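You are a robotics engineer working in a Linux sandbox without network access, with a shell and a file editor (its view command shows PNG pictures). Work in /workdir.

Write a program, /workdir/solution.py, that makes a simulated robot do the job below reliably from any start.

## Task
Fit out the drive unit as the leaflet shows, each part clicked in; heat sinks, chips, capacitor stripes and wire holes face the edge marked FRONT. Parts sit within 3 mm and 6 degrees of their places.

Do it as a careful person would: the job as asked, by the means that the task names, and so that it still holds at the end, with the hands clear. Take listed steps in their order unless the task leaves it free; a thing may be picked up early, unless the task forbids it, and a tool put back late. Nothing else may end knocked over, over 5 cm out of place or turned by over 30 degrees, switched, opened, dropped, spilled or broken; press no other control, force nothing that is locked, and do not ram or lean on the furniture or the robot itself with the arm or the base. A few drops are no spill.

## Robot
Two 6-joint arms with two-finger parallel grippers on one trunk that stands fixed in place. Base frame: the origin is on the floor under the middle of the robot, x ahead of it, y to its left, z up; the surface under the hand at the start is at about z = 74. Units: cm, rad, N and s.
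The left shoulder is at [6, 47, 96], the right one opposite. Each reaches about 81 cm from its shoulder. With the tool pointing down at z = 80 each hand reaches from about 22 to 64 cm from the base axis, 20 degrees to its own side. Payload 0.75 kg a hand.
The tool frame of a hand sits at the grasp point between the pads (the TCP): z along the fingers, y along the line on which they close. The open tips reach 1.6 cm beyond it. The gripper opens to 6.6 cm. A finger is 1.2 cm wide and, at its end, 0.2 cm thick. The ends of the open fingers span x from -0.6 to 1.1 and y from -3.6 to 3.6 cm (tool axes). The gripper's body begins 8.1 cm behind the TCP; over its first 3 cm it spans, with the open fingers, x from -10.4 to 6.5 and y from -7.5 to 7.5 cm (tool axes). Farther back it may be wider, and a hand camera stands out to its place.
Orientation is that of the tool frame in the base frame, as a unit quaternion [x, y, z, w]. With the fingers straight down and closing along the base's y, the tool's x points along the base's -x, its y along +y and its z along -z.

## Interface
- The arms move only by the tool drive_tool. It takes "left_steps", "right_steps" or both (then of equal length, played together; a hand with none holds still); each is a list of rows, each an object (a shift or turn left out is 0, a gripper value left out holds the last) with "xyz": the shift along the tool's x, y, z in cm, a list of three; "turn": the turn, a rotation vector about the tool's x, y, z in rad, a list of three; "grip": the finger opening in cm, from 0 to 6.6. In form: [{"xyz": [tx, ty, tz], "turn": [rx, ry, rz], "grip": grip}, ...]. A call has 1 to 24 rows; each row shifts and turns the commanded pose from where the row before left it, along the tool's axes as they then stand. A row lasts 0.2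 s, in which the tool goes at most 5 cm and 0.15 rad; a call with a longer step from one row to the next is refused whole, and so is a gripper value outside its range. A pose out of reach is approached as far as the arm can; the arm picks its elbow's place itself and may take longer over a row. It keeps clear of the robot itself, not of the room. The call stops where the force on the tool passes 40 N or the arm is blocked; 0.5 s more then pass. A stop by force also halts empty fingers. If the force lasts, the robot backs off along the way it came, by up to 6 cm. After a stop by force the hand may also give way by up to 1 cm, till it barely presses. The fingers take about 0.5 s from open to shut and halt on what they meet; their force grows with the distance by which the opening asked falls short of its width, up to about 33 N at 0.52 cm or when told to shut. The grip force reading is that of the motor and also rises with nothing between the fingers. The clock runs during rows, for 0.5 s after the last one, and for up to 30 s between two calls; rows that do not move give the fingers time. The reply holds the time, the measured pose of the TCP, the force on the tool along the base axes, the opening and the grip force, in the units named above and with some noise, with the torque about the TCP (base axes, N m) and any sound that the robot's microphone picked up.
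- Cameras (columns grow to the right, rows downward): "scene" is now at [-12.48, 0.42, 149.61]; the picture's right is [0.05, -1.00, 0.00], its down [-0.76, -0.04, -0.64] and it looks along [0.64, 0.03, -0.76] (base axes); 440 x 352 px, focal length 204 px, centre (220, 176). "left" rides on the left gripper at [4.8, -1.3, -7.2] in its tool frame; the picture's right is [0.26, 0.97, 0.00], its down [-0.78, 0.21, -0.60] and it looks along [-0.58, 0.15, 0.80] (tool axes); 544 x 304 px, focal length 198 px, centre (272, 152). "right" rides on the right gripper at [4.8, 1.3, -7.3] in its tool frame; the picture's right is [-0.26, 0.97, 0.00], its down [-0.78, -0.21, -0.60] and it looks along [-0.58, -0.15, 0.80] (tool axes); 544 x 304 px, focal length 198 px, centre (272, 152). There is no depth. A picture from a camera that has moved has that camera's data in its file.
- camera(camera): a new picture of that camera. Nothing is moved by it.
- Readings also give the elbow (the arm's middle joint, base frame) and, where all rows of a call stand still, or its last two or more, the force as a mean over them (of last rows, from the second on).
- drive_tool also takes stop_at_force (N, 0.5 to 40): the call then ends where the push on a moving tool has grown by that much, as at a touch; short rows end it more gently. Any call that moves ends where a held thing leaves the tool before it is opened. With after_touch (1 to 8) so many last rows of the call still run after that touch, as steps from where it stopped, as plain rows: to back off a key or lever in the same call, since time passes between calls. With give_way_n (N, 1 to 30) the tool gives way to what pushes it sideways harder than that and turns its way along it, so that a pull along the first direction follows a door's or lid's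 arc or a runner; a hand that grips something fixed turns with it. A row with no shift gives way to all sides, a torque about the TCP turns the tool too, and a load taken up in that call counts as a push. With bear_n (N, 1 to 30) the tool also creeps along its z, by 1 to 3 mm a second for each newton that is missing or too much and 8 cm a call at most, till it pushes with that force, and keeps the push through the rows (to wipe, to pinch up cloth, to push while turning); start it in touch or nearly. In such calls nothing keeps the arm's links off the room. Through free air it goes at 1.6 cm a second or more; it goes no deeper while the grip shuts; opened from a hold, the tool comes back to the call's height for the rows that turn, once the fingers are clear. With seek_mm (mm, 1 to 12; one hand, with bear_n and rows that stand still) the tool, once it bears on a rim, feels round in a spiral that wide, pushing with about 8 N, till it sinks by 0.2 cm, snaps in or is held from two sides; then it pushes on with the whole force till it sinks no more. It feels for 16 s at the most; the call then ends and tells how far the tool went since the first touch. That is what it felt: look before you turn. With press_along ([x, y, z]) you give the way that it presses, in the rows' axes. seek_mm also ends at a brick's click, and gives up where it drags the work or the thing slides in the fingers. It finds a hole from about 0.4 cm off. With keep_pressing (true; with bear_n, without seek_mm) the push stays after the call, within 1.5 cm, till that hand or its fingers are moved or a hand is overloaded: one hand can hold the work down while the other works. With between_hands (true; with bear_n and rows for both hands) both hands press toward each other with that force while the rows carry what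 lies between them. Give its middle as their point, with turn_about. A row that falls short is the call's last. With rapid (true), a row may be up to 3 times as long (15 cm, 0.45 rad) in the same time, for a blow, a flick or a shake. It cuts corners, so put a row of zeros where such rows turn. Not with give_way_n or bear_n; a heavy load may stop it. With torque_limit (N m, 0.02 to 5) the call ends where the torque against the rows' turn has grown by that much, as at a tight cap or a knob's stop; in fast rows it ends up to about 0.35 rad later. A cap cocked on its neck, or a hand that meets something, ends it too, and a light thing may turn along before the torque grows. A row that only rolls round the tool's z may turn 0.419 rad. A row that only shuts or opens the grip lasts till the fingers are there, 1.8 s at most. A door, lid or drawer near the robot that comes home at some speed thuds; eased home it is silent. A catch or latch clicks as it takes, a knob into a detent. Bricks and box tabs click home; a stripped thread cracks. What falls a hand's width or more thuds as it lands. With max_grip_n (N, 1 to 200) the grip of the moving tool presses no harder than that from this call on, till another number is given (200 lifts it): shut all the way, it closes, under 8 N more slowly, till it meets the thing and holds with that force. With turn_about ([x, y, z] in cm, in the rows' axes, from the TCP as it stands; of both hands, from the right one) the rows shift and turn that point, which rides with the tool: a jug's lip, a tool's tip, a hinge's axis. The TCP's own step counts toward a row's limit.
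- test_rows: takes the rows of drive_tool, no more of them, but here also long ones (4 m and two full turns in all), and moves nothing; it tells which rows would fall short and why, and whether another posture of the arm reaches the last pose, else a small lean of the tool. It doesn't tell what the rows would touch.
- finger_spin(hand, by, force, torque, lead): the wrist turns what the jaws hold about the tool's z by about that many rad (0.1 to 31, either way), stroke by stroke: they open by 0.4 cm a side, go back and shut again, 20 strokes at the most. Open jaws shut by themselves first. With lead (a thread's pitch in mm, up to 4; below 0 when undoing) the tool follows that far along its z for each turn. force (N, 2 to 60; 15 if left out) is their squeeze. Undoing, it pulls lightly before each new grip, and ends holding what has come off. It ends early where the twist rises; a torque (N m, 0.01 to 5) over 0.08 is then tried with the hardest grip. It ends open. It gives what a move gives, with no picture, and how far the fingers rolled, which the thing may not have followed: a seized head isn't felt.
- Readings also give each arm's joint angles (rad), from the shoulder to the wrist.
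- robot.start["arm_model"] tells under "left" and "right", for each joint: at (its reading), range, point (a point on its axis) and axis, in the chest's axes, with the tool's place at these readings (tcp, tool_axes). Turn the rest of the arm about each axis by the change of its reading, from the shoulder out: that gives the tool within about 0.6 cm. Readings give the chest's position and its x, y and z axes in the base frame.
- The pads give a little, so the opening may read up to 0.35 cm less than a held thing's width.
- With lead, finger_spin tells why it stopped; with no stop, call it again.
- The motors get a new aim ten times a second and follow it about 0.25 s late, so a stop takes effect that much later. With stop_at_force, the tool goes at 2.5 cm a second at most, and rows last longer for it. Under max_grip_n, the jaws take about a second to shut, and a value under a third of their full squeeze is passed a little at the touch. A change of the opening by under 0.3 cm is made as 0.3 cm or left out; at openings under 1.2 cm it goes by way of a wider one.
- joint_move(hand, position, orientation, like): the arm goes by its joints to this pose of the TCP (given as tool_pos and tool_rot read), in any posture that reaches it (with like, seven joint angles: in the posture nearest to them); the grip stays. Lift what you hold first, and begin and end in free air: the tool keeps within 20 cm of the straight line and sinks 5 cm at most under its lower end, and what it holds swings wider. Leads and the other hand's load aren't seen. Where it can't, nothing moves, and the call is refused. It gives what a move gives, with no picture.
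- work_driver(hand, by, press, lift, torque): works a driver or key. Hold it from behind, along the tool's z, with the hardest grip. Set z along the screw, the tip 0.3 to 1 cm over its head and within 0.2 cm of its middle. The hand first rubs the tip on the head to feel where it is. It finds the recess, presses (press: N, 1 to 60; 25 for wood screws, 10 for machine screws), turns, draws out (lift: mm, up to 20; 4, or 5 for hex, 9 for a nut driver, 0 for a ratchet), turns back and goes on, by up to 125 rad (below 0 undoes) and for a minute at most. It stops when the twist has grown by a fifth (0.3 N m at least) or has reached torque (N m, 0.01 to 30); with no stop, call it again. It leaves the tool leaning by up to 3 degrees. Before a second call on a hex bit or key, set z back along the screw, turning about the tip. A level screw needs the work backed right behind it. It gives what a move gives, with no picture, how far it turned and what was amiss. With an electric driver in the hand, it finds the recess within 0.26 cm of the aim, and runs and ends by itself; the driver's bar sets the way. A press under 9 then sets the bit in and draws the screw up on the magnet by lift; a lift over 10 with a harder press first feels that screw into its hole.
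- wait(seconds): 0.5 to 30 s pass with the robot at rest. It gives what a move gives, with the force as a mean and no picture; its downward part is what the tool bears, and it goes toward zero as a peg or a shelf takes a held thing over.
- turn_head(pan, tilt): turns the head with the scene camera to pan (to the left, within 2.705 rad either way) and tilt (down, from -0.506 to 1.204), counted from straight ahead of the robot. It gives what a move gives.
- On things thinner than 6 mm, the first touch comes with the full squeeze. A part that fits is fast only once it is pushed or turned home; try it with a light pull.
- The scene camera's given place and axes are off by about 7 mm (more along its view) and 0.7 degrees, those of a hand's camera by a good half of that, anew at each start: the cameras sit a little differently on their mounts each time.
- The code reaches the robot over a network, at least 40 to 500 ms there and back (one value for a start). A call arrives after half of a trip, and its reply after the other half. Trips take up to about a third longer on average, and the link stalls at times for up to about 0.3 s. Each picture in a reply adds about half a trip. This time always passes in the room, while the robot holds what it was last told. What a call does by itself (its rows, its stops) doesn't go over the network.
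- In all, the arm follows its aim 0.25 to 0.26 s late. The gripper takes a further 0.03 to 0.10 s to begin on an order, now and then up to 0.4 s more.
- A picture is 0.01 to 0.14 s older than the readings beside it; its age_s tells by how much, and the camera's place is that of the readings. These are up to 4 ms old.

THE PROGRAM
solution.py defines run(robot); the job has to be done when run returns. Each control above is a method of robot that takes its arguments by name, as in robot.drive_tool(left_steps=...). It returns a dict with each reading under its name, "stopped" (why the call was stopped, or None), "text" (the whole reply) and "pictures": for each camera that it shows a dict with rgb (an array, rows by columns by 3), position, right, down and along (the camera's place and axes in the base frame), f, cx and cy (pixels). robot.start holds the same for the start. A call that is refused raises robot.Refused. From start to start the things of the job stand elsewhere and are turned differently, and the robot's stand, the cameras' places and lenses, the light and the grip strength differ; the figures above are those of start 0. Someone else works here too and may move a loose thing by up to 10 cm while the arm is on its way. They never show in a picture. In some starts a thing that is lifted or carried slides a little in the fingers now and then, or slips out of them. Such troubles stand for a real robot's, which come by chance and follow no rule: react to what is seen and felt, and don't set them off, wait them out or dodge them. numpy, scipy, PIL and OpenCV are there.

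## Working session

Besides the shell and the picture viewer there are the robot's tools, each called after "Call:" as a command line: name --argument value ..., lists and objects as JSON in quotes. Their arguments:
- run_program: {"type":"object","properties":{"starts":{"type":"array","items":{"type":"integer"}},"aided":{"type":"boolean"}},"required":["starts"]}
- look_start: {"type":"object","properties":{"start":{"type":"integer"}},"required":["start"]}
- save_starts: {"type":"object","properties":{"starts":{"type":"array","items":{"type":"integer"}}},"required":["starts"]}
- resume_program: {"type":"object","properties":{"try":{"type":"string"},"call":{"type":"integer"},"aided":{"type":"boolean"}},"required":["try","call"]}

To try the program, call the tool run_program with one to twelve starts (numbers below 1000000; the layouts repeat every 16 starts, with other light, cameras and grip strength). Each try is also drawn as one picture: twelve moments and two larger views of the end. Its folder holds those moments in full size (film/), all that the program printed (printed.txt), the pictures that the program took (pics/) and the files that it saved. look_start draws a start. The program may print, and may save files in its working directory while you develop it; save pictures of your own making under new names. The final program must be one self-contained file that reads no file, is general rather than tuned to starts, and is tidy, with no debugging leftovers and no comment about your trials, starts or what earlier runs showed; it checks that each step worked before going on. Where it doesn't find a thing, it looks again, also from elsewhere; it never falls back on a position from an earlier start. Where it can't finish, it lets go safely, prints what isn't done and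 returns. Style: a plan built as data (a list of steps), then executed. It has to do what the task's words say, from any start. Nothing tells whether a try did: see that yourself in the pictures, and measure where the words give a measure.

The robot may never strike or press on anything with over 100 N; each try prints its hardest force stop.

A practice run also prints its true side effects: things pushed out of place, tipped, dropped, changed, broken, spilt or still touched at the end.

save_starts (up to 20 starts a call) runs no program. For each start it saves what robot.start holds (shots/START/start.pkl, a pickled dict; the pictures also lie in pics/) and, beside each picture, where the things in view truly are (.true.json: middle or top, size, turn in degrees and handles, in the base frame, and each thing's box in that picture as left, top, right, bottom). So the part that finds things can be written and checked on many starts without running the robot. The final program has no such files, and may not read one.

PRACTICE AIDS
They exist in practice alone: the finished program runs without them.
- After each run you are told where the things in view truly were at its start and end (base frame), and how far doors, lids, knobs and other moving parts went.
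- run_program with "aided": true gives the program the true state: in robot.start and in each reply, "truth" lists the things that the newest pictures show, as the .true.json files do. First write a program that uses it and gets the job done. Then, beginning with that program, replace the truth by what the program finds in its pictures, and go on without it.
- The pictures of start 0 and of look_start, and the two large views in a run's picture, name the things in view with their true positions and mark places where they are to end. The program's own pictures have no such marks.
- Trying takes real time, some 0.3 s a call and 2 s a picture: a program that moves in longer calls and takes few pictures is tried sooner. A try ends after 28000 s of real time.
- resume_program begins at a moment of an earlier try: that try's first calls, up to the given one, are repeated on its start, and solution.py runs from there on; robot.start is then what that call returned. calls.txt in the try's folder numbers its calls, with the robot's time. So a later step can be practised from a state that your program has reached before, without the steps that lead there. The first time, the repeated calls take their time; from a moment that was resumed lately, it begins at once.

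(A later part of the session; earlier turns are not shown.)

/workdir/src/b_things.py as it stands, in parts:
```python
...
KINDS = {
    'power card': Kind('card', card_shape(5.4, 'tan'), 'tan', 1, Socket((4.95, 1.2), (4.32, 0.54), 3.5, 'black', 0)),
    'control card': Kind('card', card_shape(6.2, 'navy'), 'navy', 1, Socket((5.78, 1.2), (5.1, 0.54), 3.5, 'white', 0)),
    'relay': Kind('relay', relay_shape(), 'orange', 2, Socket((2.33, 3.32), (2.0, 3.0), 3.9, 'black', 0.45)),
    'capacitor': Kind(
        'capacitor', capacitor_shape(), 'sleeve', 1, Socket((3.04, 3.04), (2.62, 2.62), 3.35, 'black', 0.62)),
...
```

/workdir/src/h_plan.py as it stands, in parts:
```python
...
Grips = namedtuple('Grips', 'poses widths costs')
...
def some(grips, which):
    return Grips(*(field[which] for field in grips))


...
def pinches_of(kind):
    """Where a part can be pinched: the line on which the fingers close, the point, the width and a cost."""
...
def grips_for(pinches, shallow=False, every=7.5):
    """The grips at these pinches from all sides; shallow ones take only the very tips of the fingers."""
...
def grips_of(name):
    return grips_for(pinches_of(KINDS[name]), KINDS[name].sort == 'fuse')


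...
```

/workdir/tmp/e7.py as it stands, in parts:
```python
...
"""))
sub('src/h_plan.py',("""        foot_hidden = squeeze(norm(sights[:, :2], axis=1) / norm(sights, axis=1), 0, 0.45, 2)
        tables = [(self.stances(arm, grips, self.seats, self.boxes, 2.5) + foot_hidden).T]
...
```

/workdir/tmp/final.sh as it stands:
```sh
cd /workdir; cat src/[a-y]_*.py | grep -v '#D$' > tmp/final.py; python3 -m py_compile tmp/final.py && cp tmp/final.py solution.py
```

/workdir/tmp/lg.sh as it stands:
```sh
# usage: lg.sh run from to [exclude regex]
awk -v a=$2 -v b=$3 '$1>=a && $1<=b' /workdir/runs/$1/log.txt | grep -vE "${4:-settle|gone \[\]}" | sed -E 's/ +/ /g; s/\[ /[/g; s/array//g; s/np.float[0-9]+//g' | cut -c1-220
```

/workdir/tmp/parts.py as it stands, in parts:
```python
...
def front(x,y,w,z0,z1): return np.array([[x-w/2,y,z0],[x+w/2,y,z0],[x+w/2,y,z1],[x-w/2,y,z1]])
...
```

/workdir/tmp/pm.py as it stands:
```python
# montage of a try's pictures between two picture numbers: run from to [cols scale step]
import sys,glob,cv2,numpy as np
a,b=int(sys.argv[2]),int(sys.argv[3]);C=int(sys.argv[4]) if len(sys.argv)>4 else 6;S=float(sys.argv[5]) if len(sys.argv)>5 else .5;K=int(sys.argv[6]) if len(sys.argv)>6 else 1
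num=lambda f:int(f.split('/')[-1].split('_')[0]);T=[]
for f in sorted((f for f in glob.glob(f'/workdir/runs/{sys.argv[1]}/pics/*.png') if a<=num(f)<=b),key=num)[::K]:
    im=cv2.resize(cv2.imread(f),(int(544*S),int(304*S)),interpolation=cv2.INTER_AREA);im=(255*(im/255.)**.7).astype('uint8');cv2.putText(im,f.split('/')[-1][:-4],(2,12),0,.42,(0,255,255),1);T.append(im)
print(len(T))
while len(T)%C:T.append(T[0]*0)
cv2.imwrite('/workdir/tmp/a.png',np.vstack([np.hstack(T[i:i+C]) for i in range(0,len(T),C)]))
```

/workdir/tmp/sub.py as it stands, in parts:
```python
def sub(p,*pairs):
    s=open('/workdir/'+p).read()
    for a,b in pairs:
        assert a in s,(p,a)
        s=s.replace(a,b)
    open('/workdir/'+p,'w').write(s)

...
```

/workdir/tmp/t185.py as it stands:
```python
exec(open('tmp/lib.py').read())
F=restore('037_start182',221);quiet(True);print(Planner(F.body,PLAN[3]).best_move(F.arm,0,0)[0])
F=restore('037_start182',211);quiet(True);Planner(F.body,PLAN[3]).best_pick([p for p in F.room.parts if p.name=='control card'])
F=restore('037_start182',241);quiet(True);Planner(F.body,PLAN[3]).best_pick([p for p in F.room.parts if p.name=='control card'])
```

View /workdir/tmp/a.png

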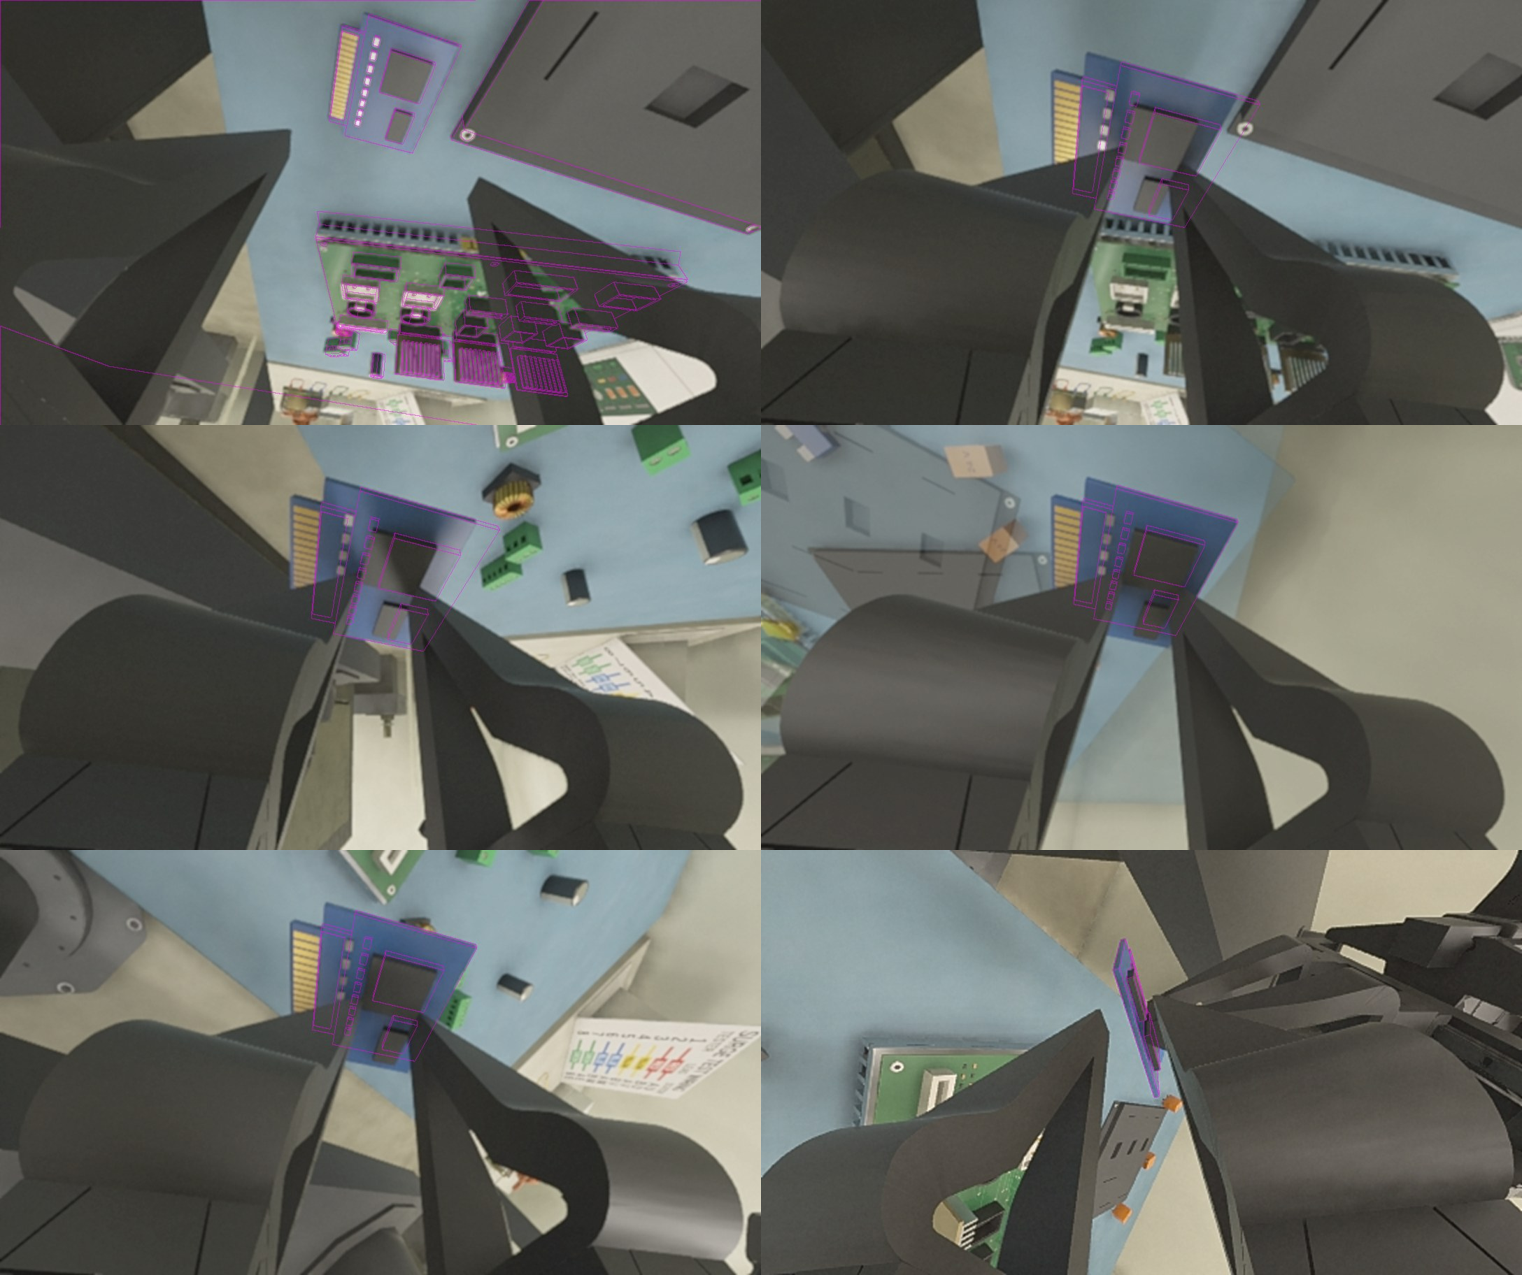

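```bash
cd /workdir && grep -n "^def centred" -A22 src/i_work.py; PYTHONPATH=tmp python3 - <<'E'
from sub import *
sub('src/h_plan.py',("""    return grips_for(pinches_of(KINDS[name]), KINDS[name].sort == 'fuse')
""","""    grips = grips_for(pinches_of(KINDS[name]), KINDS[name].sort == 'fuse')
    if name == 'control card':
        # Lying on its back it is too thin to be taken by its edges, but its large chip can be pinched from the front.
        chip = grips_for([(Z, (-1.19, -0.62, 3.3), 2.0, 1.5)])
        grips = Grips(*map(np.concatenate, zip(grips, some(chip, chip.poses[:, 1, 2] > 0.9))))
    return grips
"""))
E
python3 tmp/t185.py; sh tmp/mk.sh tmp/x_resume.py tmp/x_182.py
```

```text
10:def centred(kind, hold, pinch):
11-    """A part's pose in the hand once the pads have squared it up and brought it to their middle."""
12-    line = hold[:3, :3] @ pinch[:3, 1]
13-    if kind.sort in ROUND and abs(pinch[2, 1]) < 0.5:
14-        line = Y - hold[1, 2] * hold[:3, 2]
15-    point = carry(hold @ pinch, PADS)
16-    return pose_of(point * (1, 0, 1), rot_of(np.cross(line, Y))) @ pose_of(-point) @ hold
17-
18-
19-def stripe_turn(view, pose):
20-    """How far round its black ring the end of a capacitor's stripe lies from where a pose has it, if that is much."""
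21-    places = view.pixels(carry(pose, circle(0, 0, 1.08, 4.0, 360))) - 0.5
22-    light = np.log(cv2.remap(view.rgb.astype('f'), places.astype('f')[None], None, cv2.INTER_LINEAR)[0].sum(1) + 60)
23-    rise = np.roll(light, -4) - np.roll(light, 4)
24-    sight = inverse(pose)[:3, 3] - 4 * Z
25-    angles = np.arange(-180, 180) if sight[2] > 0.42 * norm(sight) else np.arange(-20, 21)
26-    edges = np.array([rise[(angles + 244) % 360], -rise[(angles + 296) % 360]])
27-    scores = blur(edges.sum(0) + edges.min(0), 2.0).ravel()
28-    angle = angles[scores.argmax()]
29-    return angle * DEG * (abs(angle) > 4 and scores.max() > 0.5 + abs(angle) / 150 and sight[2] > 0.36 * norm(sight))
30-
31-
32-def fit_held(arm, view, leeway, twist, slides=((0, 0, 0),)):
 move 0 2.37 0
seat
 plan 1 6.37 pick 0.43 skew 0.0 left close[ 0. -1.  0.] along[ 0.61  0.   -0.79] tip[-1.3 -0.1  3.5]
 plan 1 5.56 pick 0.1 skew 0.0 left close[ 0.  0. -1.] along[0.13 0.99 0.  ] tip[-1.1 -0.1  3.3]
```

Call:
resume_program --try "037_start182" --call 232 --aided true

```text
start 182: the program ran to its end; ended at 503 s after 80 calls; force stops 0; side effects: none; picture: runs/039_start182/film.png
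truly, at the start (base frame, cm): drive unit middle [50.8, -2.8, 76.0], turned -165.0 degrees; power card middle [57.5, 32.0, 77.0], turned -90.0 degrees; power card middle [57.5, 25.0, 77.0], turned -90.0 degrees; power card middle [57.5, 18.0, 77.0], turned -90.0 degrees; control card middle [52.0, 22.0, 77.0], turned -90.0 degrees; relay middle [36.3, 33.9, 75.8], turned -149.0 degrees; relay middle [62.0, 33.9, 75.8], turned -131.0 degrees; relay middle [51.3, 38.9, 74.9], turned -107.0 degrees; capacitor middle [56.2, -30.4, 76.0], turned -76.0 degrees; capacitor middle [48.0, -38.3, 76.0], turned -96.0 degrees; choke middle [38.1, -21.2, 75.2], turned 52.0 degrees; choke middle [71.7, -31.2, 75.2], turned -82.0 degrees; blue fuse middle [29.0, 19.6, 74.4], turned -156.0 degrees; red fuse middle [71.4, 25.2, 74.4], turned 84.0 degrees; yellow fuse middle [66.3, 16.1, 74.4], turned -75.0 degrees; three-way terminal block middle [40.0, -27.6, 75.3], turned -131.0 degrees
truly, at the end (base frame, cm): drive unit middle [47.7, -3.8, 76.0], turned -167.0 degrees; power card middle [58.9, -7.8, 79.3], turned -166.0 degrees; power card middle [52.5, -9.3, 79.2], turned -166.0 degrees; power card middle [46.1, -10.8, 79.2], turned -166.0 degrees; control card middle [39.4, -12.7, 79.2], turned -167.0 degrees; relay middle [36.3, 33.9, 75.8], turned -149.0 degrees; relay middle [62.0, 33.9, 75.8], turned -131.0 degrees; relay middle [51.3, 38.9, 74.9], turned -107.0 degrees; capacitor middle [56.2, -30.4, 76.0], turned -76.0 degrees; capacitor middle [48.0, -38.3, 76.0], turned -96.0 degrees; choke middle [38.1, -21.2, 75.2], turned 52.0 degrees; choke middle [71.7, -31.2, 75.2], turned -82.0 degrees; blue fuse middle [29.0, 19.6, 74.4], turned -156.0 degrees; three-way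 terminal block middle [40.0, -27.6, 75.3], turned -131.0 degrees; five-way terminal block middle [38.9, -33.0, 75.3], turned -129.0 degrees; two-way terminal block middle [45.7, -19.0, 75.3], turned 42.0 degrees
True
```

```bash
cd /workdir; sh tmp/lg.sh 039_start182 4 90 | grep -v " press " | cut -c1-180 | head -40; python3 tmp/pm.py 036_start178 262 440 5 0.6
```

```text
6 393 tray 0.84 [-0.15 -0.44 0.13 0.38 0.03 0.14]
6 393 blob [33.44 14.66 75.5 ] ('control card', ([33.93, 14.18, 74.49]), 'up', ([-0. , -1. , -0.06]), 0.88, 2.1, 1)
6 393 blob [42.87 6.99 77.9 ] None
6 393 plan 1 5.84 pick 0.09 skew 0.0 left close[0. 0. -1.] along[0. 1. 0.] tip[-1.2 -0.1 3.3]
8 399 tray 0.86 [0.14 -0.05 0.16 -0.04 -0.56 0.12]
8 399 wanted ('control card', 0.78, 3.3, ([0.08, 0.15, 0.07, 1.38, 0.25, -0.18]), 1)
8 399 blob [32.22 13.66 75.5 ] None
8 399 cost 0.09 0.1 sunk 0.03
18 411 shut 2.64 2.0 [-0.03 -0.21 -0.06 -0.15 -0.22 0.12]
20 414 SETBACK the fingers missed the control card
21 416 plan 1 6.37 pick 0.41 skew 0.0 left close[0. 0. 1.] along[0.26 0.97 0. ] tip[-1.1 -0.1 3.3]
24 425 tray 0.95 [-0.07 -0.05 0.17 0.65 0.7 0.49]
24 425 wanted ('control card', 0.85, 1.0, ([-0.05, -0.05, -0.11, 0.54, 0.45, 0.21]), 1)
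24 425 cost 0.41 0.38 sunk -0.09
31 434 shut 1.86 2.0 [-0.06 -0. -0.15 -0.54 -0.06 -0.14]
34 437 hold firm 0.67 2874 loose 0.67 2880 [-0. 0. -0. -0.05 0.04 0.02]
34 437 move 1 4.1 988
34 437 meeting 0.71 [29.74 -11.12 82.54]
36 442 hold firm 0.81 2981 loose 0.81 3000 [-0. -0. -0. 0.06 -0.05 0.07]
38 446 offered 0.7 [0.04 0.06 0.03 -0.03 -0.27 -0.06]
40 448 offered 0.8 [0.01 0.02 0.01 0.3 -0. 0.01]
42 450 shut 0.43 0.54 [-0.15 0.03 0.04 0.34 0.11 0.34]
46 458 hold firm 0.83 843 loose 0.77 823 [-0.11 0.05 -0.27 0.38 0.92 -0.03]
46 458 move 0 0.18 0
48 464 hold firm 0.77 585 loose 0.75 738 [0.03 0.09 -0.43 0.7 -0.03 -0.98]
48 464 SETBACK the control card may have slid
52 469 hold firm 0.75 1038 loose 0.75 1048 [-0.12 0.04 -0.38 0.14 0.42 0.23]
52 469 hold firm 0.75 1038 loose 0.78 1075 [-0.16 0.04 -0.42 0.64 1.5 0.45]
52 469 INSPECTED [-0.08 0.11 -0.05 1.12 2.58 -1.4 ]
52 469 move 0 0.14 0
54 474 hold firm 0.75 602 loose 0.84 985 [0.19 -0.1 -0.27 -0.97 -2.12 0.25]
54 474 board 0.79 0.58 [-0.05 -0.02 0.06 0.01 0.17 0.05]
56 477 hold firm 0.63 252 loose 0.62 696 [0.17 -0.01 -0.08 -0.25 -0.6 -1.31]
56 477 board 0.76 4.43 [0.01 0.07 0.07 0.29 -0.04 -0.06]
57 478 over [0.03 0.07 1.71 -0.02 0.2 -0.27]
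68 489 SEEN control card False [0.12 -0.22 0.32 0.21 -0.07 0.42] lean 8.25 [('true', ([-0.01, -0.4 , 0.6 ]), 0.0, 2)]
68 489 HIGHER 0.0 1.71
75 497 << ['heard: snap']
78 499 SEEN control card True [0.06 -0.21 -0.29 0.19 -0.42 0.64] lean 8.05 [('true', ([-0.01, -0.4 , 0. ]), 0.0, 2)]
80 503 END
26
```

View /workdir/tmp/a.png

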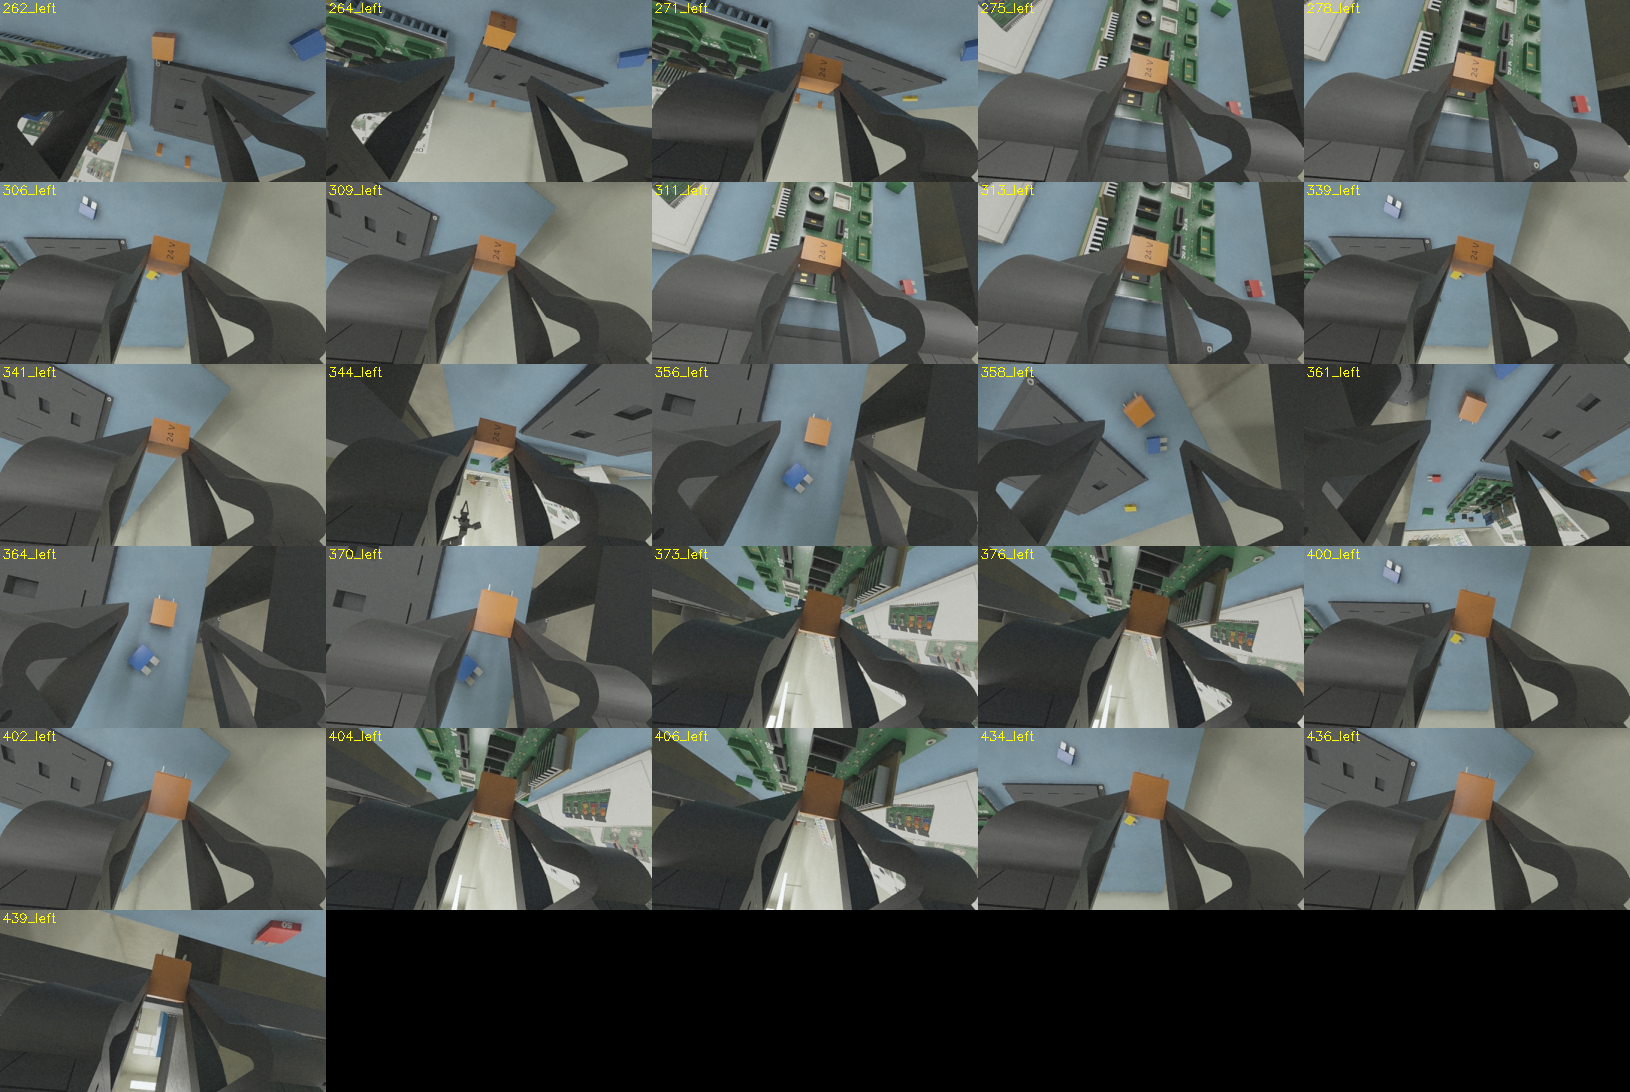

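```bash
cd /workdir && sh tmp/final.sh && python3 tmp/unused.py; awk 'length>120' solution.py; grep -nE "LOG|SAVE|SNAP|truth|#D" solution.py; wc -l solution.py; diff /tmp/final_036.py solution.py
```

```text
undefined set()
2511 solution.py
196a197,199
>         shape.box(-0.07, 0, (4.36, 0.26), 0.03, 0.8, 'gold')
>         for x in np.linspace(-2.3, 1.96, 8):
>             shape.box(x, -0.18, (0.36, 0.12), 1.45, 1.69, 'steel')
983a987,995
> def balanced(rgb):
>     """A picture with its colours set right by the mat, which is bluer than the robot and other dark things."""
>     few = rgb[::3, ::3].reshape(-1, 3)
>     dark = few[few.sum(1) <= np.percentile(few.sum(1), 25)].mean(0) + 1
>     red, green, blue = (few * dark[1] / dark).T
>     bluish = few[(blue > 1.22 * red) & (blue < 2 * red) & (green > 1.05 * red) & (blue > 1.05 * green) & (blue > 77)]
>     return rgb * np.float32(PAINT['mat'] / np.median(np.vstack([bluish, [PAINT['mat']] * 300]), 0))
> 
> 
1028,1031c1040
<         rgb = blur(view.rgb.astype('f'), 0.5)
<         red, green, blue = (few := rgb[::3, ::3].reshape(-1, 3)).T
<         bluish = few[(blue > 1.15 * red) & (blue < 2 * red) & (green > 1.08 * red) & (blue > green) & (blue > 70)]
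<         tones = tones_of(rgb * np.float32(PAINT['mat'] / np.median(np.vstack([bluish, [PAINT['mat']] * 300]), 0)))
---
>         tones = tones_of(balanced(blur(view.rgb.astype('f'), 0.5)))
1811c1820,1821
<         edges = [(X, (0, 0, 4.0), x, 2.5), (X, (0, 0, 2.8), x, 2.7), (Z, (0, 0, z / 2), z, 3)]
---
>         tight = 3 * (x > OPEN - 0.6)
>         edges = [(X, (0, 0, 4.0), x, 2.5 + tight), (X, (0, 0, 2.8), x, 2.7 + tight), (Z, (0, 0, z / 2), z, 3)]
1842c1852,1857
<     return grips_for(pinches_of(KINDS[name]), KINDS[name].sort == 'fuse')
---
>     grips = grips_for(pinches_of(KINDS[name]), KINDS[name].sort == 'fuse')
>     if name == 'control card':
>         # Lying on its back it is too thin to be taken by its edges, but its large chip can be pinched from the front.
>         chip = grips_for([(Z, (-1.19, -0.62, 3.3), 2.0, 1.5)])
>         grips = Grips(*map(np.concatenate, zip(grips, some(chip, chip.poses[:, 1, 2] > 0.9))))
>     return grips
1926c1941
<         """What speaks against each grip (columns) on the part in each place (rows); trim cuts the gripper's margin."""
---
>         """What speaks against each grip (columns) on the part in each place (rows); trim cuts the margins."""
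1939c1954
<                        + squeeze(slack(joints).min(0), -0.03, 0.2, 1)
---
>                        + squeeze(slack(joints).min(0), -0.095 if trim else -0.03, 0.2, 1)
1957c1972
<         tables = [(self.stances(arm, grips, self.seats, self.boxes, 2.5) + hidden + cocking).T]
---
>         tables = [(self.stances(arm, grips, self.seats, self.boxes, 2.5, trim=self.trim) + hidden + cocking).T]
2028c2043,2044
<         for changes, enough in enumerate((3.5, 8.5, 13.5, np.inf)):
---
>         for changes, enough, trim in ((0, 3.5, 0), (1, 8.5, 0), (2, 13.5, 0), (3, np.inf, 0), (0, np.inf, 0.7)):
>             self.trim = trim
```

```bash
cd /workdir && cp solution.py /tmp/final_040.py && rm -rf /tmp/src_040 && cp -r src /tmp/src_040
```

```text
(no output)
```

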